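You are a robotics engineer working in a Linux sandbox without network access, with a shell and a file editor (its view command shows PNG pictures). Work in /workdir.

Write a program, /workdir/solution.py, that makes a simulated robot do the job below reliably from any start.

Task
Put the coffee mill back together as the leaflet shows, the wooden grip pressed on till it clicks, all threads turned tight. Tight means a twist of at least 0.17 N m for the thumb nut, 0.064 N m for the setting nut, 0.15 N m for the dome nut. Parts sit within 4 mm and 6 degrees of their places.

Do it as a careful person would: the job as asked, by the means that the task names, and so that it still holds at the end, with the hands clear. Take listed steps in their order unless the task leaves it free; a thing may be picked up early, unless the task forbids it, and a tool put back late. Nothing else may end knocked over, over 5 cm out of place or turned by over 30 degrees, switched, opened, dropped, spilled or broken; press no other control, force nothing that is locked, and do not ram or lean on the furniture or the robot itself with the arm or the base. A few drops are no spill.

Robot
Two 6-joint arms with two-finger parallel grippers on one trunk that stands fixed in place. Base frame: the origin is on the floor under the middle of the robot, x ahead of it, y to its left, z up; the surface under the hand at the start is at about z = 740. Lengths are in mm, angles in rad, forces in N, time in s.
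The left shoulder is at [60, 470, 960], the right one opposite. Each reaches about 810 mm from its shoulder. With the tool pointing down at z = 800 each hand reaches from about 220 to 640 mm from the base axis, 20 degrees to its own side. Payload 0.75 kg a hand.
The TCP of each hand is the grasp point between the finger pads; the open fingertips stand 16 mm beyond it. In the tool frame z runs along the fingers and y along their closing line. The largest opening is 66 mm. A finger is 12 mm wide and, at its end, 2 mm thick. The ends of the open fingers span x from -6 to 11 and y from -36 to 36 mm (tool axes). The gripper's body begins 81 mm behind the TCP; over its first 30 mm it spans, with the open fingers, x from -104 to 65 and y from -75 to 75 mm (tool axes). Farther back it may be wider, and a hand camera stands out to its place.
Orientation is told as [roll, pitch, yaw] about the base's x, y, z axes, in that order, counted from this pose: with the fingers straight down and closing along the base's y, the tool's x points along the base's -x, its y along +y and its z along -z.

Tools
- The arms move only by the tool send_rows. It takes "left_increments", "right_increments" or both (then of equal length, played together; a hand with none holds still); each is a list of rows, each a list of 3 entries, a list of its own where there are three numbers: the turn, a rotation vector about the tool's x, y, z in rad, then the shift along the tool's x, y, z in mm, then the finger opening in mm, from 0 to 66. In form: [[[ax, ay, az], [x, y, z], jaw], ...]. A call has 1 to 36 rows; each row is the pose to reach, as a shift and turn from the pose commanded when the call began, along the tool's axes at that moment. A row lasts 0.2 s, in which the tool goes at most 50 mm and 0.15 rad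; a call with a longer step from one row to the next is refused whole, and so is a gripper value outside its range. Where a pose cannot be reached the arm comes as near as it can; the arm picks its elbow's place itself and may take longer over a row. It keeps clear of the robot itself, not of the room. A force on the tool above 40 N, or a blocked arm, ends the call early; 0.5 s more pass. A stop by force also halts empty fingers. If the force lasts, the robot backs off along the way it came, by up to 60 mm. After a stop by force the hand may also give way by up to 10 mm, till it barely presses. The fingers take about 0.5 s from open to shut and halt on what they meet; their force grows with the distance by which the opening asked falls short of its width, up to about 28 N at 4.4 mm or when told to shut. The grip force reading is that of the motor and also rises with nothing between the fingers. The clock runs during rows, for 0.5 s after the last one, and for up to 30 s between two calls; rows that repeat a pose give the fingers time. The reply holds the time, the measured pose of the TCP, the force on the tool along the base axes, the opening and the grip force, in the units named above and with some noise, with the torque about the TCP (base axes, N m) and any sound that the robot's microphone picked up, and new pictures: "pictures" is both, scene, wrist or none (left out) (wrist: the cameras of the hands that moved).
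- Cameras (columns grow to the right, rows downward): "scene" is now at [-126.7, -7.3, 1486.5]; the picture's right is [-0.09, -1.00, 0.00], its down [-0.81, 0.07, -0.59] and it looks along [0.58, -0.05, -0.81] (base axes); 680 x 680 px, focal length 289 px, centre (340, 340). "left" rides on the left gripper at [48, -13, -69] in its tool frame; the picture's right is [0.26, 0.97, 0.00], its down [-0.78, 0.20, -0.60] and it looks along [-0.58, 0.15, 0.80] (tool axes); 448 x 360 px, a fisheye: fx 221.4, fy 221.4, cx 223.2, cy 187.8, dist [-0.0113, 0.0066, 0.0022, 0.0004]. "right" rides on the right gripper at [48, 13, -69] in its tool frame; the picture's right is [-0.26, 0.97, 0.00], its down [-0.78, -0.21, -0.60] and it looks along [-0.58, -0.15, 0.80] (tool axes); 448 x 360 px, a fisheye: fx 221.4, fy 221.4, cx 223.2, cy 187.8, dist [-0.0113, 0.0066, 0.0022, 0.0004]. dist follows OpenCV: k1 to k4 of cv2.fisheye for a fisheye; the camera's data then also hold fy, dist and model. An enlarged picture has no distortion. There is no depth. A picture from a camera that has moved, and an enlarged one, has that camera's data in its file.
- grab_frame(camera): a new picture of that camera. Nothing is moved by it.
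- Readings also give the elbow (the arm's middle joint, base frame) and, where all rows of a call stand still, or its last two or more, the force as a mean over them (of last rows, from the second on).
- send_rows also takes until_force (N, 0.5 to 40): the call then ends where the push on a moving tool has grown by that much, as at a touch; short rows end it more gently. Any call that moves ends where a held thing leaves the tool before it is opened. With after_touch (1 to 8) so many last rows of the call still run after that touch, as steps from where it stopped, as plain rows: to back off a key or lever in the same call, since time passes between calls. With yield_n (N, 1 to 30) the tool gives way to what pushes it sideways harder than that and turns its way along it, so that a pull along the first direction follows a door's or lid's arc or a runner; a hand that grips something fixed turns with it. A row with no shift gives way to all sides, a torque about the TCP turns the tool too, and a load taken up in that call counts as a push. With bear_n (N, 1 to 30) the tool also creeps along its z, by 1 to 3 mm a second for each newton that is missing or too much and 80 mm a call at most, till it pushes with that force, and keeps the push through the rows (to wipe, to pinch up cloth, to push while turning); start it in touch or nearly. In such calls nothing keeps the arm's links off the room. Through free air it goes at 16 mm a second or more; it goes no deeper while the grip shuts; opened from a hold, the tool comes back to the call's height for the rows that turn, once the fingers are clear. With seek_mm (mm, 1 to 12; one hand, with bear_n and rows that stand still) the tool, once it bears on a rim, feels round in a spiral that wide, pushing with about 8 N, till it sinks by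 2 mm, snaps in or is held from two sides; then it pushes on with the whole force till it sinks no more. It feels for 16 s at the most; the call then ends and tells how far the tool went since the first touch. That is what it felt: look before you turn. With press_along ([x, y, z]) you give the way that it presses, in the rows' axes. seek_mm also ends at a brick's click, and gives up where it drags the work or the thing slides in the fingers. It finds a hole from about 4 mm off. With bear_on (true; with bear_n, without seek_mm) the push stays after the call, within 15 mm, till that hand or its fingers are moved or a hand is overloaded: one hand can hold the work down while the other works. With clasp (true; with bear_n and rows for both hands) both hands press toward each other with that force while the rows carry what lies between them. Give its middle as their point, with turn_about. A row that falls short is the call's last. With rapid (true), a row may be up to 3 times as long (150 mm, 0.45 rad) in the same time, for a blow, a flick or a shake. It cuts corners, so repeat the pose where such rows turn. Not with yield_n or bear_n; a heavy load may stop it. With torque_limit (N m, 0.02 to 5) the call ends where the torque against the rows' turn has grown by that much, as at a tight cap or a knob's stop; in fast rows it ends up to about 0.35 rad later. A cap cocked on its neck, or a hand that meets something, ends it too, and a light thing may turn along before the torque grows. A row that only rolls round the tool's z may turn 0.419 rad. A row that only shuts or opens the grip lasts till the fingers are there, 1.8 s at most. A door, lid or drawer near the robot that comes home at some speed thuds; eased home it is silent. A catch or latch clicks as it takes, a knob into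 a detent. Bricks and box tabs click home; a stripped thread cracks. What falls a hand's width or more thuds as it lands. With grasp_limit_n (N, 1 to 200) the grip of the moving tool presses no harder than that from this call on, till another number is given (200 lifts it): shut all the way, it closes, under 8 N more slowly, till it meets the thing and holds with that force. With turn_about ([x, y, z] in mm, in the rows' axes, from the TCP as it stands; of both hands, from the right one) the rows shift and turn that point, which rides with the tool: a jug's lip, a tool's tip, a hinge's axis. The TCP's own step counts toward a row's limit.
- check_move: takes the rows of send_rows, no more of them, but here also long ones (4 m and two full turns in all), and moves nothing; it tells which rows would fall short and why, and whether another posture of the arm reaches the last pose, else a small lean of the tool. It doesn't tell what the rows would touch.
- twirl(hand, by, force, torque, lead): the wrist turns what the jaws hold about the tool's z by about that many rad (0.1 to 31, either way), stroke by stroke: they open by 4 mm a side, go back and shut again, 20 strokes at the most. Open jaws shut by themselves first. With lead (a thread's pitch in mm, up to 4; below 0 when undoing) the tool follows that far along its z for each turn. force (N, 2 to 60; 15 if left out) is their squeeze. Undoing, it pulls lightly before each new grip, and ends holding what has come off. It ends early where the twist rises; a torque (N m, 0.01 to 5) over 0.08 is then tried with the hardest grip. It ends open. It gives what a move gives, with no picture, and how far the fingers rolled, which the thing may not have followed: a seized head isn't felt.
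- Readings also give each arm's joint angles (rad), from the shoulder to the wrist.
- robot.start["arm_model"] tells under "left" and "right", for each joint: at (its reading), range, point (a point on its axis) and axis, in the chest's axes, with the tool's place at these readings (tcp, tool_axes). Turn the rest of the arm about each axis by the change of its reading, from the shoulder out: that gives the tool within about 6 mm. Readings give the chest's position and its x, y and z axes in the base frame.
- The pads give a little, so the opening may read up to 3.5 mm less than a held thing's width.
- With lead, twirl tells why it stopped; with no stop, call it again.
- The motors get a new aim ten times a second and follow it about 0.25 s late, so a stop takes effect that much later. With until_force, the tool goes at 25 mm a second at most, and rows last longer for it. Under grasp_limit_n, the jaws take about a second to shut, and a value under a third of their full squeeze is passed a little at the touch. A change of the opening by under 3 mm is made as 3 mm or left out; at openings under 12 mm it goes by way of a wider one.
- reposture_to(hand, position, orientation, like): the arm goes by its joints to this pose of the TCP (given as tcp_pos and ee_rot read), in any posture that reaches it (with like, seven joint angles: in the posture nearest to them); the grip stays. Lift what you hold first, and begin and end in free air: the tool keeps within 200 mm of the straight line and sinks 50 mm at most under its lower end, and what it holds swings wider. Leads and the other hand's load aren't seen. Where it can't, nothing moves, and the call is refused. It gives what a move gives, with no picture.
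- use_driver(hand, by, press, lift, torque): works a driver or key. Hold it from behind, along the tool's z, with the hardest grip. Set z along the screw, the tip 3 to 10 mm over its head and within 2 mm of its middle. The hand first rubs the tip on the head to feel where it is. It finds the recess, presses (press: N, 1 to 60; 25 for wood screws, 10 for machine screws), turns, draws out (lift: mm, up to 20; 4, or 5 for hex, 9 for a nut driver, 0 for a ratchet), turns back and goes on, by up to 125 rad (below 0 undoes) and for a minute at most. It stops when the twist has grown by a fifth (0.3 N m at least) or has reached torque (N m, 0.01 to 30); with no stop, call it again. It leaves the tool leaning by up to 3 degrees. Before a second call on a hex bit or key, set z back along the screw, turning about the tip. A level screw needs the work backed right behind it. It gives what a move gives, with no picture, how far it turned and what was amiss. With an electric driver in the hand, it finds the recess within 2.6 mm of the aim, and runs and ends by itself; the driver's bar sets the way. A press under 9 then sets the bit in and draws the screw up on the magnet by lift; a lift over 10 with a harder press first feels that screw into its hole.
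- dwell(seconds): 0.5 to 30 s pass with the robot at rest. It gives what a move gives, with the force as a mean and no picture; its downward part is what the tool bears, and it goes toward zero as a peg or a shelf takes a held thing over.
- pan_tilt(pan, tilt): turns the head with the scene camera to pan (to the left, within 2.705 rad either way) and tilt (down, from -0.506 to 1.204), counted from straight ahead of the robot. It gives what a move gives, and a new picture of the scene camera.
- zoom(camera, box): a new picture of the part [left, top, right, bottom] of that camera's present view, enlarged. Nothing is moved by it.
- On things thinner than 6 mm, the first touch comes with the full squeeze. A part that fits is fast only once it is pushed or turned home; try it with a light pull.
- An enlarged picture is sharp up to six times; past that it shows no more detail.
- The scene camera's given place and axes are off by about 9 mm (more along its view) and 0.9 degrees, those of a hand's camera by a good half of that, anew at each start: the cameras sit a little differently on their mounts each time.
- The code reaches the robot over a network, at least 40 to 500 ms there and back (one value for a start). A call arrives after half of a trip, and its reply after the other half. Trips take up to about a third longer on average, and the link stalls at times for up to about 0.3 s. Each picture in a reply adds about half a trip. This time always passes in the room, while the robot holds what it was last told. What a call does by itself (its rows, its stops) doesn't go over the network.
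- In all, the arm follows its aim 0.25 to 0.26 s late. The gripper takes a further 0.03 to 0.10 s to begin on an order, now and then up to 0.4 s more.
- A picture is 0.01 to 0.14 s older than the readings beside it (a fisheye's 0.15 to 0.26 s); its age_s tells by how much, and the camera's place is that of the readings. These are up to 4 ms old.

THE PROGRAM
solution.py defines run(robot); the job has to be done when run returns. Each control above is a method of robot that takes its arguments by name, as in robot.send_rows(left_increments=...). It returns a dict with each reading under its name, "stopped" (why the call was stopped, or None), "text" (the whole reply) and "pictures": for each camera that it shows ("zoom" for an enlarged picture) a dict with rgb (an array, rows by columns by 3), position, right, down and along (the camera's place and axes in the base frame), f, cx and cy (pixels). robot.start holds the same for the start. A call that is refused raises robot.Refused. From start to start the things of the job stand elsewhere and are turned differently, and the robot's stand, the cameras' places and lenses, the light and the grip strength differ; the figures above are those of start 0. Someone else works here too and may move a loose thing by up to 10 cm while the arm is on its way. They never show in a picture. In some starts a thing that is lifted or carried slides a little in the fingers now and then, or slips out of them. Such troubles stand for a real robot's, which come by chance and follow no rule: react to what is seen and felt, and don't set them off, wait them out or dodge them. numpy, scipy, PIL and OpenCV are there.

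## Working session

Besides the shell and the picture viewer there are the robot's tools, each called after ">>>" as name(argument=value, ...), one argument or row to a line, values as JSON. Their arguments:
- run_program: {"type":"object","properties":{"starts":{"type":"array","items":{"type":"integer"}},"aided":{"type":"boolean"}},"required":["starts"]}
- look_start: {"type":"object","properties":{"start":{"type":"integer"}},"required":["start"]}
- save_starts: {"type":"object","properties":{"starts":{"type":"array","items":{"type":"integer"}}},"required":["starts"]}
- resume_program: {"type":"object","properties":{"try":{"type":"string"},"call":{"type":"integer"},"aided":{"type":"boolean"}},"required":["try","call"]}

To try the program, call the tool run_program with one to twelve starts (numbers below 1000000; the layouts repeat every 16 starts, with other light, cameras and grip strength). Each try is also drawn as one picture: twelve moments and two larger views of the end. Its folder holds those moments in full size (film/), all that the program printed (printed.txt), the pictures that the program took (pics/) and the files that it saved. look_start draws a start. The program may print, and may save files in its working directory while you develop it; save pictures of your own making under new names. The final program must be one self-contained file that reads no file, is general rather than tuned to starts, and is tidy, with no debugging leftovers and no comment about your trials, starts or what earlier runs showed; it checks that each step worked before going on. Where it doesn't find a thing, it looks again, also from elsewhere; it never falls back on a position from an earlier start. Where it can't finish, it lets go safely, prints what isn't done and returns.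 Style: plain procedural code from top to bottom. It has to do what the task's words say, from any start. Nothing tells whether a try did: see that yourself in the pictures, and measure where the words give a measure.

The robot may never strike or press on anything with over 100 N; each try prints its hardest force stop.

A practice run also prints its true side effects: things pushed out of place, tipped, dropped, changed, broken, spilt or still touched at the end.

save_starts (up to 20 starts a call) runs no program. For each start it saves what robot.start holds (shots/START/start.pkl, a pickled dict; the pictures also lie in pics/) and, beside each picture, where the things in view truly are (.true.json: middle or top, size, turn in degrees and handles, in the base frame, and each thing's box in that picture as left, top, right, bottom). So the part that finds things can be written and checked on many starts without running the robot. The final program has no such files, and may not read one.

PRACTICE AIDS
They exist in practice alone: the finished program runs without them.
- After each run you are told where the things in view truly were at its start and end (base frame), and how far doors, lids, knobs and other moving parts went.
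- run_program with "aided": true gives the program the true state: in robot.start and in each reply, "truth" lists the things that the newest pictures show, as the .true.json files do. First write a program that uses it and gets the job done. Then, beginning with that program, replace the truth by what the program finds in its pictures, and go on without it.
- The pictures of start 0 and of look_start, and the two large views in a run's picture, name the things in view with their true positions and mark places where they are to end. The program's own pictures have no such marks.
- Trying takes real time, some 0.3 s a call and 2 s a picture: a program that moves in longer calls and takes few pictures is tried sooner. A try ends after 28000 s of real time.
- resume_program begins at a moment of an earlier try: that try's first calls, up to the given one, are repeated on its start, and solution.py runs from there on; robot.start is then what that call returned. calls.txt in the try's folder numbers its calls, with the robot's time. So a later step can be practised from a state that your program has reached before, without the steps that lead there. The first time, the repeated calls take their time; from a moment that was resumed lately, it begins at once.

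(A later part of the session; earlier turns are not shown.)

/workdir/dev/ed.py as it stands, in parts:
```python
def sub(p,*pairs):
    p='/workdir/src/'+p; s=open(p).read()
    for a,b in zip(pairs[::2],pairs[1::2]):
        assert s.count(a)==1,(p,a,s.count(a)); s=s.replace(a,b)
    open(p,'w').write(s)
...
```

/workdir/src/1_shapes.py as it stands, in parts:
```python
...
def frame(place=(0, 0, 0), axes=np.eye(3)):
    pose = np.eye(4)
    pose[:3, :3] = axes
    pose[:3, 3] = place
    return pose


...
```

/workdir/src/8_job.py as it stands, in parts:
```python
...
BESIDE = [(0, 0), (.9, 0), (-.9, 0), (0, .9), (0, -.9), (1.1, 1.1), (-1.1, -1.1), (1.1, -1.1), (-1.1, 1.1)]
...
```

```bash
cd /workdir && ls && wc src/*.py && grep -n "BESIDE" src/*.py
```

```text
__pycache__
backup
dev
mk.py
mkx.sh
pics
runs
shots
solution.py
src
start0
   209   1266   8821 src/1_shapes.py
   208   1377  11687 src/2_vision.py
   211   1495  11076 src/3_find.py
   273   1415  11419 src/4_arm.py
   243   1913  12964 src/5_plan.py
   308   1949  15558 src/6_look.py
   162    945   7352 src/7_handle.py
   502   2752  21733 src/8_job.py
   166   1300  10606 src/9_dev.py
  2282  14412 111216 total
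src/8_job.py:4:BESIDE = [(0, 0), (.9, 0), (-.9, 0), (0, .9), (0, -.9), (1.1, 1.1), (-1.1, -1.1), (1.1, -1.1), (-1.1, 1.1)]
src/8_job.py:60:    for x, y in BESIDE:
src/8_job.py:94:    for x, y in BESIDE[:1] + BESIDE:
src/8_job.py:172:    for y, z in 2 * np.array(BESIDE[:1] + BESIDE[:5]):
```

```bash
cd /workdir && cat src/7_handle.py
```

```text
# ---------------------------------------------------------------- taking and leaving parts

def viewing(pose):
    """The pose from which to look at what the fingers would hold; a tilted hand carries its camera lower."""
    return raised(pose, 45 - 55 * min(0, pose[2, 0]))


def take(hand, name, grip, width):
    """Grips the part over which the hand hovers."""
    arm, pose = ARMS[hand], raised(THINGS[name] @ grip, sunk(THINGS[name] @ grip, opening_for(width)))
    move_exactly(hand, raised(pose, 26))
    move(hand, raised(pose, 13), 6, settle=False)
    if glide(hand, pose, -1.2, [0, 0, 10], 2):
        trim(hand, pose)
    else:
        press(hand, 0)
    held = set_jaw(hand, 0)
    if not width - 4.5 < held < width + 2.5:
        set_jaw(hand, opening_for(width))
        move(hand, raised(pose, 45))
        WORK['missed'].append(pose)
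        WORK['strays'].add(name)
        raise Mishap(f'the fingers did not close on the {name} as they should')
    arm.update(held=name, grip=inv(THINGS[name]) @ pose, width=held, origin=THINGS[name])


def reach_for(hand, name, grip, width):
    """Goes to a part and grips it if it is still where it was; if not, finds it again and gives False."""
    expected = THINGS[name]
    park(other(hand))
    ARMS[hand]['jaw'] = opening_for(max(width, 28))
    travel(hand, viewing(expected @ grip))
    if not locate(hand, name):
        find_again(name)
    elif norm(THINGS[name][:3, 3] - expected[:3, 3]) < 6:
        ARMS[hand]['jaw'] = opening_for(width)
        take(hand, name, grip, width)
    return ARMS[hand]['held'] == name


def let_go(hand, rise=50):
    arm = ARMS[hand]
    press(hand, 0)
    pose = tool(hand)
    THINGS[arm['held']], arm['held'] = pose @ inv(arm['grip']), None
    set_jaw(hand, opening_for(arm['width']) - 3)
    learn_lag(hand)
    if rise:
        move(hand, raised(pose, rise), 10)


def set_down(hand, pose):
    """Puts the held part on the table or on its rest, and looks how it has come to lie."""
    arm = ARMS[hand]
    name, goal = arm['held'], pose @ arm['grip']
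    goal = raised(goal, sunk(goal, opening_for(arm['width'])))
    travel(hand, raised(goal, 50), 20 if name == 'case' else 30)
    learn_lag(hand)
    move_exactly(hand, raised(goal, 24))
    move(hand, raised(goal, 10), 6, settle=False)
    glide(hand, goal, 1, [0, 0, 10], 2.5, 8 if name == 'case' else 3)
    let_go(hand, (viewing(goal) - goal)[2, 3])
    THINGS[name] = aligned(THINGS[name], pose[:3, 2])
    THINGS[name][2, 3] = pose[2, 3] if pose[2, 3] > TABLE + 7 else TABLE
    stayed_upright = max(tilt_of(pose), tilt_of(arm['origin'])) < 1
    if not (stayed_upright and locate(hand, name) or examine(name)):
        find_again(name)


def in_the_way(name, pose):
    """Whether a part stands where the mill is to be built, or where the tray goes into it."""
    x, y, _ = apply(inv(WORK['spot']), dots_of(name, pose)).T
    return ((np.abs(x) < 115) & (np.abs(y) < 115) | (x < 0) & (np.abs(y) < 62) & (x > -290)).any()


def free_spots(name, pose, goal, room):
    """Places on the table for a part in a stance, with room round it; those that make the least detour come first."""
    others, footprint = cKDTree(obstacles(name)[:, :2]), DOTS[kind_of(name)][::len(DOTS[kind_of(name)]) // 150 + 1]
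    upright = tilt_of(pose) < 1
    yaws, step = all_round(1 if upright and kind_of(name) not in SYMMETRY else 12), 20 if upright else 40
    spots = grid(range(260, 601, step), span(280, step), yaws)
    detours = sum(weight * norm(spots[:, :2] - middle_of(name, end)[:2], axis=1)
                  + (tilt_of(THINGS[name]) < 30) * ((spots[:, 2] - yaw_of(end) + 180) % 360 - 180) ** 2 / 50
                  for end, weight in ((THINGS[name], 1), (goal, 1.5)))
    for x, y, yaw in spots[np.argsort(detours)]:
        spot = flat(x, y, 0, yaw) @ pose
        dots = apply(spot, footprint)[:, :2]
        if (norm([x, y] - WORK['spot'][:2, 3]) > 135 + room and dots[:, 1].max() < 335 - room
                and others.query(dots, distance_upper_bound=room)[0].min() > room and not in_the_way(name, spot)):
            yield spot


def plan_aside(name, taking, pose, goal, onward):
    """Plans how to bring a part into a stance at a free spot; onward gives the cost of going on from a spot."""
    for room in (45, 25, 12) if taking else ():
        plans = []
        for _, spot in zip(range(80), free_spots(name, pose, goal, room)):
            cost, *plan = best_carry(name, taking, holds(name, spot, taking, True), spot)
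            more = onward(spot) if plan else np.inf
            if more < CRAMPED:
                plans.append((cost + more, plan))
            if len(plans) == (4 if tilt_of(pose) < 1 and kind_of(name) not in SYMMETRY else 12):
                break
        if plans:
            return min(plans, key=lambda entry: entry[0])[1]


def put_aside(name, goal, tilts):
    """Moves a part to a spot from which it can be brought to the goal.

    A toppled part is stood up there, or else turned so that it can be, or else tipped as far as the arm allows.
    """
    taking, placing = holds(name, THINGS[name], any_hold(name)), final_holds(name, goal, tilts)

    def to_goal(spot):
        return best_carry(name, holds(name, spot, placing), placing, goal)[0]

    def to_upright(spot):
        upright, lying = flat(*spot[:2, 3], TABLE), holds(name, spot, any_hold(name))
        return best_carry(name, lying, holds(name, upright, lying, True), upright)[0]

    tilt, choices = tilt_of(THINGS[name]), [(stance(name), to_goal)]
    if 60 < tilt < 110 and kind_of(name) not in SYMMETRY:
        choices.append((stance(name, tilt), to_upright))
    for lean in (0, 45, 65, 88, 110, 135):
        for way in all_round(4 if lean and kind_of(name) in SYMMETRY else 1) if lean < max(1, tilt - 30) else ():
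            axes = turn([0, np.radians(lean), 0]) @ turn([0, 0, np.radians(way)]) @ stance(name)[:3, :3]
            choices.append((grounded(name, axes), lambda spot: 0))
    choices.append((grounded(name, THINGS[name][:3, :3]), lambda spot: 0))
    plan = next(filter(None, (plan_aside(name, taking, pose, goal, onward) for pose, onward in choices)), None)
    if not plan:
        WORK['strays'].add(name)
        raise Mishap(f'no hand can move the {name}')
    hand, grip, width, end = plan
    if reach_for(hand, name, grip, width):
        move(hand, raised(tool(hand), 40))
        succeeds(locate_load, hand)
        set_down(hand, end)


def way_for(name, goal, tilts):
    """Plans how to bring a part to the goal; where no one grip will do, it first moves the part on the table."""
    for _ in range(9):
        placing = final_holds(name, goal, tilts)
        if not placing:
            break
        cost, *plan = best_carry(name, holds(name, THINGS[name], placing), placing, goal)
        if cost < CRAMPED and tilt_of(THINGS[name]) < 30:
            return plan
        put_aside(name, goal, tilts)
    raise Mishap(f'no hand can bring the {name} to its place')


def grasp(name, goal, tilts=ANY_TILT):
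    """Grips a part so that it can be brought to the goal. Gives the hand and the pose in which the part will arrive."""
    for _ in range(5):
        hand, grip, width, end = way_for(name, goal, tilts)
        if reach_for(hand, name, grip, width):
            return hand, end
    raise Mishap(f'the {name} could not be gripped')
```

```bash
cd /workdir && cat src/8_job.py
```

```text
# ---------------------------------------------------------------- the leaflet's steps

BESIDE = [(0, 0), (.9, 0), (-.9, 0), (0, .9), (0, -.9), (1.1, 1.1), (-1.1, -1.1), (1.1, -1.1), (-1.1, 1.1)]
TRAY_IN_HAND = flat(-50, 0, 12)  # as far as the tray goes into the case with the fingers on it
TRAY_TILTS = (35, 43)
CRANK_YAW = 28  # at which the crank points at the right arm
FREE_TURNS = {'thumb': 5.9, 'setting': 5.8, 'dome': 4.5}  # of each nut, till it is just short of its seat
TURNS = {'thumb': 0, 'thumb 2': 0, 'setting': 0, 'dome': 0}  # how far each nut has been turned


def tilts_for(name):
    return {'dome': (0, 0), 'tray': TRAY_TILTS}.get(name, ANY_TILT)


def clears_base(spot):
    """Whether the robot, which goes by its readings, lets the right gripper pass its base plate with the tray."""
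    return apply(forward('right', angles_for('right', spot @ aim([-75, 0, 45], 0, 43))), [0, 0, -92])[0] > 267


def bring_case():
    """Clears a place near the robot and stands the case there, with its front toward the right arm."""
    fixed = cKDTree(np.vstack([dots_of(name)[:, :2] for name in ('rest 2', 'bridge', 'crank')]))
    yaw = next((yaw for yaw in range(90, 100, 2) if clears_base(flat(262, 0, TABLE, yaw))), 100)
    spots = [flat(262, y, TABLE, yaw) for y in range(0, 50, 8)]
    WORK['spot'] = max(spots, key=lambda spot: min(40, fixed.query(dots_of('case', spot)[:, :2])[0].min()))
    WORK['reserved'] = [dots_of(name, WORK['spot'] @ SEATS[name]) for name in ('case', 'board')]
    for name in sorted(SEATS, key=lambda name: name == 'tray'):
        goal = WORK['spot'] @ (TRAY_IN_HAND if name == 'tray' else SEATS[name])
        for _ in range(4):
            if name not in ('case', 'bridge', 'crank') and in_the_way(name, THINGS[name]):
                put_aside(name, goal, tilts_for(name))
    WORK['reserved'] = []
    hand, end = grasp('case', WORK['spot'])
    start, others = THINGS['case'], cKDTree(obstacles('case'))
    shifts = [step for step in grid(range(-120, 1, 8), span(48, 8), [0])
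              if norm((start[:3, 3] + step - SHOULDERS[hand])[:2]) < 672]
    nearer = max(shifts, key=lambda step: min(15, others.query(dots_of('case')[::5] + step)[0].min()) - norm(step) / 20)
    move(hand, frame(nearer + [0, 0, 20]) @ tool(hand))  # at full stretch the arm is too weak to lift it
    for _ in range(2):
        learn_lag(hand)
        move(hand, raised(tool(hand), 25))
    learn_lag(hand)
    set_down(hand, end)


def entry_of(name, yaw):
    """The pose in which a part meets what it goes onto."""
    host, _, height, _ = ENTRIES[kind_of(name)]
    seat = raised(seat_of(name, yaw), height)
    if host == 'crank':
        seat[:3, 3] = apply(THINGS[host], [0, -80.2, 21])
    elif host != 'case':
        seat[:2, 3] = apply(THINGS[host], [0, 0, DOTS[host][:, 2].max()])[:2]
    return aligned(seat)


def slip_down(hand, pose, depth, point):
    """Lets a threaded part sink along its rod; where it catches on a shoulder, lifts it a little and tries beside."""
    for x, y in BESIDE:
        beside = frame([x, y, 0]) @ pose
        if x or y:
            caught = tool(hand)[2, 3] - pose[2, 3]
            press(hand, 0)
            move(hand, raised(beside, caught + 9), 5)
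            move(hand, raised(beside, caught + 5), 5, settle=False)
        if glide(hand, beside, depth, point, 2) or tool(hand)[2, 3] < pose[2, 3] - depth + 1.5:
            return True
    return False


def take_aim(hand, name, yaw):
    """Brings the held part over the mill, looks at both, and gives the tool's pose in which they meet."""
    arm, (host, hover, height, _) = ARMS[hand], ENTRIES[kind_of(name)]
    entry = entry_of(name, yaw)
    pose, marks = raised(entry, hover - height) @ arm['grip'], [entry[:3, 3]]
    rods = [host] if 'bridge' in BUILT else []
    if name == 'bridge':
        marks, rods = [*marks, *marks, *apply(THINGS['case'], [(0, -50, 143), (0, 50, 143)])], ['case', 'spindle']
    travel(hand, pose if name == 'board' else vantage(hand, pose, np.array(marks)), 30)
    learn_lag(hand)
    if locate_load(hand) > (5 if name == 'dome' else 9):
        raise Mishap(f'the {name} has tipped in the fingers')
    if name != 'board':
        pieces = locate_mill(hand_view(hand, entry[:3, 3] - [0, 0, 15], 50), rods)
        if host == 'crank' and pieces[host]['score'] < .4:
            raise Mishap('the crank is not where it was')
    return entry_of(name, yaw) @ arm['grip']


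def lower_on(hand, name, yaw):
    """Lowers the held part onto the mill as far as it goes freely."""
    host, hover, height, last = ENTRIES[kind_of(name)]
    for x, y in BESIDE[:1] + BESIDE:
        pose = frame([x, y, 0]) @ take_aim(hand, name, yaw)
        point = inv(ARMS[hand]['grip'])[:3, 3]
        move_exactly(hand, raised(pose, hover - height - 4))
        move(hand, raised(pose, 11), 6, settle=False)
        if glide(hand, pose, min(4, height - last), point, force=3):
            if name == 'bridge':  # on the spindle now, it has yet to meet the studs
                slip_down(hand, pose, 25, point)
                pose[:2, 3] += seat_of(name)[:2, 3] - apply(pose, point)[:2]
            if slip_down(hand, pose, height - last, point):
                return
        press(hand, 0)
        move(hand, raised(pose, hover - height))
    raise Mishap(f'the {name} does not go onto the {host}')


def put_on(name):
    """Fetches a part and lowers it onto the mill. Gives the hand, which still holds it."""
    hand, end = grasp(name, raised(seat_of(name), ENTRIES[kind_of(name)][3]), tilts_for(name))
    move(hand, raised(tool(hand), 40), 10)
    if name == 'dome':  # with the wrist wound back for a first stroke
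        end = end @ flat(yaw=np.degrees(angles_for(hand, end @ ARMS[hand]['grip'])[5] + 2.3))
    lower_on(hand, name, yaw_of(end))
    return hand


def sits_in_place(hand, name):
    """Looks whether a part sits on the mill, and if so counts it as built. A nut rests on the top of its thread."""
    lowest, highest = (4, 8) if kind_of(name) in FLATS else (0, 7 * (name == 'grip'))
    shifts = grid(span(2.5, .5), span(2.5, .5), np.arange(lowest, highest + .1, .5))
    THINGS[name] = seat_of(name, yaw_of(THINGS[name]))
    BUILT.append(name)
    try:
        seen = locate_mill(hand_view(hand, middle_of(name), 65), [name], shifts)[name]
        if seen['score'] > .5 and lowest - 2 < (inv(seat_of(name)) @ seen['pose'])[2, 3] < highest + 2:
            WORK['strays'].remove(name)
            return True
    except Mishap as mishap:
        print(f'Setback: {mishap}.')
    BUILT.remove(name)
    return False


def add(name):
    """Puts a part on the mill, lets it go and looks, from several sides if need be, whether it sits there."""
    if name in BUILT:
        return
    hand = put_on(name)
    if name == 'dome':  # it stands on the very tip of the spindle till its thread has caught
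        press(hand, 4)
        roll(hand, HIGHEST[5] - joints(hand)[5], .25)
    let_go(hand, 60 if kind_of(name) in FLATS else max(50, ENTRIES[name][2] + 20))
    WORK['strays'].add(name)
    place = tool(hand)
    for aside in ([0, 0, 0], [-20, 0, -20], [0, 30, -20], [0, -30, -20]):
        if any(aside):
            ARMS[hand]['jaw'] = 66
            travel(hand, place @ frame(aside))
        if sits_in_place(hand, name):
            return
    raise Mishap(f'the {name} does not sit in its place')


def add_board():
    """The held board hides the studs, so the hand looks at them beforehand, from where it will be."""
    if 'board' in BUILT:
        return
    hand, grip, _, end = way_for('board', seat_of('board'), ANY_TILT)
    park(other(hand))
    ARMS[hand]['jaw'] = 66
    travel(hand, raised(end, ENTRIES['board'][1]) @ grip @ frame([0, 0, -20]))
    locate_mill(hand_view(hand))
    locate_mill(hand_view(hand, THINGS['case'][:3, 3] + [0, 0, 115], 70))
    add('board')


def start_tray(hand):
    """Brings the tray's far end into its slot. A tray that misses the slot shows by pushing the case along."""
    for y, z in 2 * np.array(BESIDE[:1] + BESIDE[:5]):
        travel(hand, THINGS['case'] @ flat(-145, 0, 30) @ ARMS[hand]['grip'], 30)
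        learn_lag(hand)
        locate_load(hand)
        locate_mill(hand_view(hand))
        slot = aligned(THINGS['case']) @ flat(0, y, TRAY_IN_HAND[2, 3] + z)
        for x in (-135, -124, -106):
            move_exactly(hand, slot @ flat(x) @ ARMS[hand]['grip'], 5)
        if succeeds(locate_mill, hand_view(hand)) and (inv(slot) @ THINGS['case'])[0, 3] < 6:
            return slot
        move(hand, slot @ flat(-145) @ ARMS[hand]['grip'])
    raise Mishap('the tray does not go into its slot')


def add_tray():
    hand, _ = grasp('tray', THINGS['case'] @ TRAY_IN_HAND, TRAY_TILTS)
    move(hand, raised(tool(hand), 40), 10)
    slot = start_tray(hand)
    for x in (-80, TRAY_IN_HAND[0, 3]):
        move_exactly(hand, slot @ flat(x) @ ARMS[hand]['grip'], 5)
    let_go(hand, 0)
    BUILT.append('tray')
    THINGS['tray'] = seat_of('tray') @ flat(-37.5)
    move(hand, frame(-45 * THINGS['case'][:3, 0]) @ tool(hand))


def shut_tray():
    """Pushes the tray home by its knob, swaying it so that its front plate finds the slot."""
    hand, knob = 'right', aim([-58.5, 0, 18.5], 0, 43) @ frame([-3, 0, -9])
    for _ in range(5):
        travel(hand, THINGS['case'] @ aim([-112, 0, 85], 0, 15))
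        short = -(inv(seat_of('tray')) @ THINGS['tray'])[0, 3]
        shifts = grid(np.arange(short - 58, short + 4, .7), span(5, 1), [0]) @ THINGS['case'][:3, :3].T
        seen = locate_mill(hand_view(hand, apply(THINGS['case'], [-70, 0, 35]), 65), ['tray'], shifts)['tray']
        start, short = THINGS['tray'] @ knob, -(inv(seat_of('tray')) @ THINGS['tray'])[0, 3]
        if seen['score'] < .5:
            continue
        if short < 1.8:
            return
        ARMS[hand]['jaw'] = 32
        move(hand, frame(THINGS['case'][:3, :3] @ [-25, 0, 15]) @ start, 12)
        move_exactly(hand, start, 6)
        set_jaw(hand, 0)
        home = seat_of('tray') @ knob
        ways = [[-min(short, 9), 0, 0]] + [[x, 2.5 * (-1) ** i, 0] for i, x in enumerate(np.linspace(-6, 2, 7))]
        for way in ways + [[3, 0, 0]]:
            move(hand, frame(THINGS['case'][:3, :3] @ way) @ home, 4, settle=False)
        press(hand, 0)
        set_jaw(hand, 60)
        THINGS['tray'] = seat_of('tray')
        move(hand, frame(THINGS['case'][:3, :3] @ [-35, 0, 15]) @ home)
    raise Mishap('the tray does not shut')


def nut_grip(hand, name, aside=0):
    """The tool's pose upright over a nut, with the wrist wound well back and its axis aside of the nut's."""
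    place = apply(THINGS[name], [0, 0, 7]) + [0, 0, 13 if kind_of(name) == 'thumb' else 11.5]
    poses = [aim(place, yaw) @ frame([-aside, 0, 0]) for yaw in all_round(8, yaw_of(THINGS[name]) + 22.5)]
    return min(poses, key=lambda pose: abs(angles_for(hand, pose)[5] + 2.25))


def locate_nut(hand, name):
    """Gives a nut's height above its seat. Closing on it, the pads may have turned it to another of its flats."""
    call('dwell', seconds=.5)  # a picture is up to a quarter of a second old
    shifts = grid(span(2.5, .5), span(2.5, .5), span(4, .5))
    if locate_mill(hand_view(hand, THINGS[name][:3, 3], 45), [name], shifts, (0, 45, 90, 135))[name]['score'] < .45:
        raise Mishap(f'the {name} nut is not where it was')
    return (inv(THINGS['bridge']) @ THINGS[name] + SEATS['bridge'] - SEATS[name])[2, 3]


def reach_nut(hand, name):
    """Sets the open fingers round a nut on the mill."""
    park(other(hand))
    ARMS[hand]['jaw'] = GRIPS[kind_of(name)][0][1] + 9
    travel(hand, raised(nut_grip(hand, name), 40))
    locate_nut(hand, name)
    move_exactly(hand, raised(nut_grip(hand, name), 22))
    glide(hand, nut_grip(hand, name), -1, [0, 0, 10], 2)


def centre_camera(hand, name):
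    """Looks at a nut from two opposite sides, to find just where the wrist's axis lies in the picture."""
    places = []
    for angle in (np.pi, -np.pi):
        roll(hand, angle)
        locate_nut(hand, name)
        places.append(apply(THINGS[name], [0, 0, 8]))
    ARMS[hand]['mount'] = frame((places[0] - places[1]) @ tool(hand)[:3, :3] * [.5, .5, 0]) @ ARMS[hand]['mount']


def grip_nut(hand, name, aside=0):
    """Grips the nut anew for the next stroke, with the fingertips clear of what is under it. Gives its height."""
    width = GRIPS[kind_of(name)][0][1]
    press(hand, 0)
    set_jaw(hand, width + 9)
    if tool(hand)[2, 3] < nut_grip(hand, name)[2, 3] - 3.5:
        move(hand, raised(tool(hand), 5))
    roll(hand, angles_for(hand, nut_grip(hand, name))[5] - joints(hand)[5])
    height = locate_nut(hand, name)
    pose = nut_grip(hand, name, aside)
    for count in range(4):
        if (np.abs(change_to(pose, tool(hand))[:5]) > [4, 4, 2, .035, .035]).any():
            move_exactly(hand, raised(pose, 7))
            glide(hand, pose, -.7 - count / 2, [0, 0, 10])
        roll(hand, angles_for(hand, pose)[5] - joints(hand)[5])
        trim(hand, pose)
        if tool(hand)[2, 3] > pose[2, 3] - 2.8:
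            break
    if abs(set_jaw(hand, 0) - width + 1) > 3:
        raise Mishap(f'the fingers did not close on the {name} nut as they should')
    return height


def turn_nut(hand, name, angle, rate=.4, **options):
    before = joints(hand)[5]
    try:
        return roll(hand, min(angle, HIGHEST[5] - before), rate, **options)
    finally:
        THINGS[name] = THINGS[name] @ flat(yaw=np.degrees(before - joints(hand)[5]))
        TURNS[name] += (joints(hand)[5] - before) / (2 * np.pi)


def leave_nut(hand, name):
    press(hand, 0)
    set_jaw(hand, GRIPS[kind_of(name)][0][1] + 9)
    move(hand, raised(tool(hand), 45), 10)


def run_down(name, force):
    """Turns a nut down its thread till it nears its seat. The push keeps what it goes onto from turning along."""
    hand, due = 'left', FREE_TURNS[kind_of(name)]
    reach_nut(hand, name)
    centre_camera(hand, name)
    for _ in range(16):
        low, before = grip_nut(hand, name) < 3.2, TURNS[name]
        press(hand, force)
        stopped = turn_nut(hand, name, max(2 * np.pi * (due - before), .1) if low else np.inf, torque_limit=.06)
        if low and (TURNS[name] > due - .05 or stopped and TURNS[name] < before + .2):
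            return leave_nut(hand, name)
    raise Mishap(f'the {name} nut does not run down its thread')


def grip_narrowest(hand, name):
    """Takes a nut by its narrowest flats and in the middle of the pads, for only so do they pass on much torque."""
    for _ in range(3):
        grip_nut(hand, name, 2)
        if reading(hand, 'width') < 23.1:
            break
        THINGS[name] = THINGS[name] @ flat(yaw=360 / FLATS[kind_of(name)])
    return reading(hand, 'width')


def twist(hand):
    """The torque that the wrist still bears at rest, when most of its own friction has eased."""
    return np.mean([call('dwell', seconds=seconds)[f'{hand}_moment'][2] for seconds in (1, .5, .5)])


def tighten(name, torque, force):
    """Turns a nut on bit by bit till it bears the torque, or nearly that where the fingers slip. Gives the turns."""
    hand, before, least = 'left', TURNS[name], torque - .04
    reach_nut(hand, name)
    for _ in range(14):
        width = grip_narrowest(hand, name)
        press(hand, force)
        stroke = most = 0
        while stroke < .8:
            angle = .2 if stroke and most < .14 else .07
            stroke += angle
            turn_nut(hand, name, angle, .05)
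            now = reading(hand, 'moment')[2]
            most = max(most, now)
            if now > torque and twist(hand) > torque:
                leave_nut(hand, name)
                return TURNS[name] - before
            if abs(reading(hand, 'width') - width) > .5 or now < most - .18:
                torque = max(least, torque - .01)
                break
    raise Mishap(f'the {name} nut does not come tight')


def tighten_thumb_nuts():
    """Each nut rocks the bridge under the other, so they are taken in turn till one needs no more turning."""
    for count, name in enumerate(['thumb 2', 'thumb'] * 4):
        if tighten(name, .25, 10) < .07 and count:
            return
    raise Mishap('the thumb nuts do not stay tight')


def tighten_setting_nut():
    """Turns it till the wrist is stopped twice over, pushing harder with each new grip lest the spindle turn along."""
    hand, name = 'left', 'setting'
    reach_nut(hand, name)
    for force in range(15, 23):
        grip_nut(hand, name)
        for angle, rate, limit in ((5.2, .2, .05), (1.4, .04, .066), (1.4, .04, .066)):
            press(hand, force)
            if not turn_nut(hand, name, angle, rate, torque_limit=limit):
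                break
        else:
            return leave_nut(hand, name)
    raise Mishap('the setting nut does not come tight')


def reach_crank(grip):
    """Brings the right hand level to the crank's end, to a pose given in the crank's frame."""
    park('left')
    ARMS['right']['jaw'] = 66
    travel('right', aligned(THINGS['crank']) @ flat(0, -55) @ grip)
    crank = aligned(locate_crank('right'))
    move_exactly('right', crank @ flat(0, -38) @ grip)
    ARMS['right']['barring'] = True
    move_exactly('right', crank @ grip)
    trim('right', crank @ grip)


def leave_crank():
    ARMS['right']['barring'] = False
    set_jaw('right', 66)
    move('right', tool('right') @ frame([0, 0, -55]))


def bring_crank_round():
    """Turns the spindle on by the dome nut till the crank points at the right arm."""
    for _ in range(10):
        survey()
        angle = np.radians((yaw_of(THINGS['crank']) - CRANK_YAW + 14) % 360 - 14)
        if angle < .25:
            return
        reach_nut('left', 'dome')
        for share in [1] if angle < 4.4 else [.5, .5]:
            grip_nut('left', 'dome')
            press('left', 4)
            turn_nut('left', 'dome', share * (angle - .05))
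        leave_nut('left', 'dome')
    raise Mishap('the crank does not turn with the dome nut')


def tighten_dome():
    """The right hand's fingers stand on both sides of the crank meanwhile, so that the spindle can't turn."""
    PLAY['crank'] = PLAY['clamped crank']
    bring_crank_round()
    reach_crank(aim([0, -70, 7], 90, 80))
    set_jaw('right', 20)
    tighten('dome', .28, 6)
    leave_crank()


def add_grip():
    if 'grip' not in BUILT:
        bring_crank_round()
        add('grip')


def click_grip_home():
    """Squeezes grip and crank together, since a push from above would lever the spindle over."""
    reach_crank(aim([0, -80.2, 22], 90, 90) @ flat(yaw=90) @ frame([-2.5, 0, -6]))
    home = 42 < set_jaw('right', 0) < 44.5 or 'snap' in ROBOT['now']['text']
    leave_crank()
    if not home:
        raise Mishap('the grip did not click')


def get_ready():
    for hand in ARMS:
        anchor(hand)
    calibrate(find_all())


STEPS = [('finding the parts', get_ready), ('case', bring_case), ('top board', add_board), ('tray', add_tray),
         ('shutting the tray', shut_tray), ('burr ring', add, 'ring'), ('spindle', add, 'spindle'),
         ('hopper', add, 'hopper'), ('bridge', add, 'bridge'), ('first thumb nut', add, 'thumb'),
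         ('running it down', run_down, 'thumb', 8), ('second thumb nut', add, 'thumb 2'),
         ('running it down', run_down, 'thumb 2', 8), ('tightening the thumb nuts', tighten_thumb_nuts),
         ('spacer', add, 'spacer'), ('setting nut', add, 'setting'), ('running it down', run_down, 'setting', 10),
         ('tightening the setting nut', tighten_setting_nut), ('crank', add, 'crank'),
         ('collar', add, 'collar'), ('dome nut', add, 'dome'), ('running it down', run_down, 'dome', 7),
         ('tightening the dome nut', tighten_dome), ('wooden grip', add_grip),
         ('pressing the grip on', click_grip_home), ('clearing the hands', park, *ARMS)]


def fell_into_place(name):
    """Whether a part that was lost over the mill just as it was due has come to sit where it belongs."""
    if name != next(key for key in SEATS if key not in BUILT) or kind_of(name) not in ENTRIES:
        return False
    seat = seat_of(name)[:3, 3]
    near = norm((THINGS[name][:3, 3] - seat)[:2]) < 40
    return near and any(sits_in_place(hand, name) for hand in hover_over(seat, 80))


def recover():
    """After a mishap, empties and parks both hands and finds the mill and the parts that went astray."""
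    for hand, arm in ARMS.items():
        if lost_load(hand):
            last = tool(hand) @ inv(arm['grip'])
            THINGS[arm['held']] = flat(*last[:2, 3], TABLE, yaw_of(last))
            WORK['strays'].add(arm['held'])
            arm['held'] = None
        if arm['barring']:
            leave_crank()
        press(hand, 0)
        if arm['held']:
            set_down(hand, arm['origin'])
        set_jaw(hand, max(arm['jaw'], reading(hand, 'width') + 9, 30))
    park(*ARMS)
    for hand in ARMS:
        anchor(hand)
    if 'board' in BUILT and not succeeds(survey):
        survey(120)
    for name in sorted(WORK['strays']):
        if not fell_into_place(name):
            find_again(name)
            WORK['strays'].remove(name)


def attempt(step, arguments):
    """Tries a step a few times, and tells whether it was done. Either way the hands end empty."""
    for _ in range(6):
        if succeeds(step, *arguments):
            return True
        if not any(succeeds(recover) for _ in range(3)):
            break
    return False


def run(robot):
    ROBOT.update(link=robot, now=robot.start)
    for number, (_, step, *arguments) in enumerate(STEPS):
        if not attempt(step, arguments):
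            print('Not done: ' + ', '.join(title for title, *_ in STEPS[number:]) + '.')
            return
    print('The mill is together.')
```

```bash
cd /workdir && python3 - <<'E'
exec(open('dev/ed.py').read())
import inspect
print(open('dev/ed.py').read())
E
cat mk.py
```

```text
def sub(p,*pairs):
    p='/workdir/src/'+p; s=open(p).read()
    for a,b in zip(pairs[::2],pairs[1::2]):
        assert s.count(a)==1,(p,a,s.count(a)); s=s.replace(a,b)
    open(p,'w').write(s)
def fn(p,name,text):
    """replace a top-level function"""
    import re
    p='/workdir/src/'+p; s=open(p).read(); a=s.index('def '+name+'('); m=re.search(r'\n\n\n|\n\n?$',s[a:]); b=a+m.start()
    open(p,'w').write(s[:a]+text.strip('\n')+s[b:] if text.strip() else s[:a]+s[b:].lstrip('\n'))

#!/usr/bin/env python3
"""mk.py final | mk.py [last] [run first] [extra.py]"""
import sys,glob,base64,pickle,py_compile
src=''.join(open(f).read() for f in sorted(glob.glob('/workdir/src/[0-8]*.py')))
A=[a for a in sys.argv[1:] if not a.endswith('.py')]
if A[:1]!=['final']:
    last=int(A[0]) if A else 99; first=0; st=''
    if len(A)>1:
        first=int(A[2]); raw=open(f'/workdir/runs/{A[1]}/state{first}.pkl','rb').read(); st=base64.b64encode(raw).decode(); print('resume',A[1],'call',pickle.loads(raw)['n'])
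    src+=open('/workdir/src/9_dev.py').read()+f'_FIRST,_LAST,_STATE={first},{last},"{st}"\n'+''.join(open(a).read() for a in sys.argv[1:] if a.endswith('.py'))
open('/workdir/solution.py','w').write(src); py_compile.compile('/workdir/solution.py',doraise=True); print(len(src.split('\n')),'lines')
```

```bash
cd /workdir && python3 - <<'E'
exec(open('dev/ed.py').read())
sub('8_job.py', """    for x, y in BESIDE[:1] + BESIDE:
        pose = frame([x, y, 0]) @ take_aim""", """    for x, y in (BESIDE[:1] + BESIDE)[:3 if name == 'grip' else None]:  # a grip that won't go on is better taken anew
        pose = frame([x, y, 0]) @ take_aim""")
E
awk 'length>120{print FILENAME": "FNR}' src/[1-8]*.py; ./mk.py 26 && time python3 dev/mock.py 0 | tail -15
```

```text
2284 lines
== 0 thumb:l:az-4/t-12>az-30/t-12@340,240,-45 case:r:az-1/t35>az-266/t35@262,48,94 board:l:az-18/t35>az-86/t35 tray:r:az15/t35>az-266/t35@265,-2,94 ring:r:az27/t-0>az49/t-0 spindle:r:az32/t12>az64/t12 hopper:r:az-67/t-0>az49/t-0 bridge:r:az82/t12>az4/t12 thumb:l:az-30/t0>az-41/t-0 thumb 2:l:az-24/t-0>az-41/t0 spacer:l:az-28/t-0>az-71/t0 setting:l:az-37/t-0>az-50/t-0 crank:r:az82/t-12>az-176/t-12 collar:r:az9/t12>az64/t12 dome:r:az-2/t24>az45/t24@460,40,68 dome:l:az-45/t-0>az-213/t0 grip:r:az54/t-0>az58/t-0
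   sim 1329s calls 626 cpu 17
real	0m17.813s
user	0m17.858s
sys	0m0.071s
```

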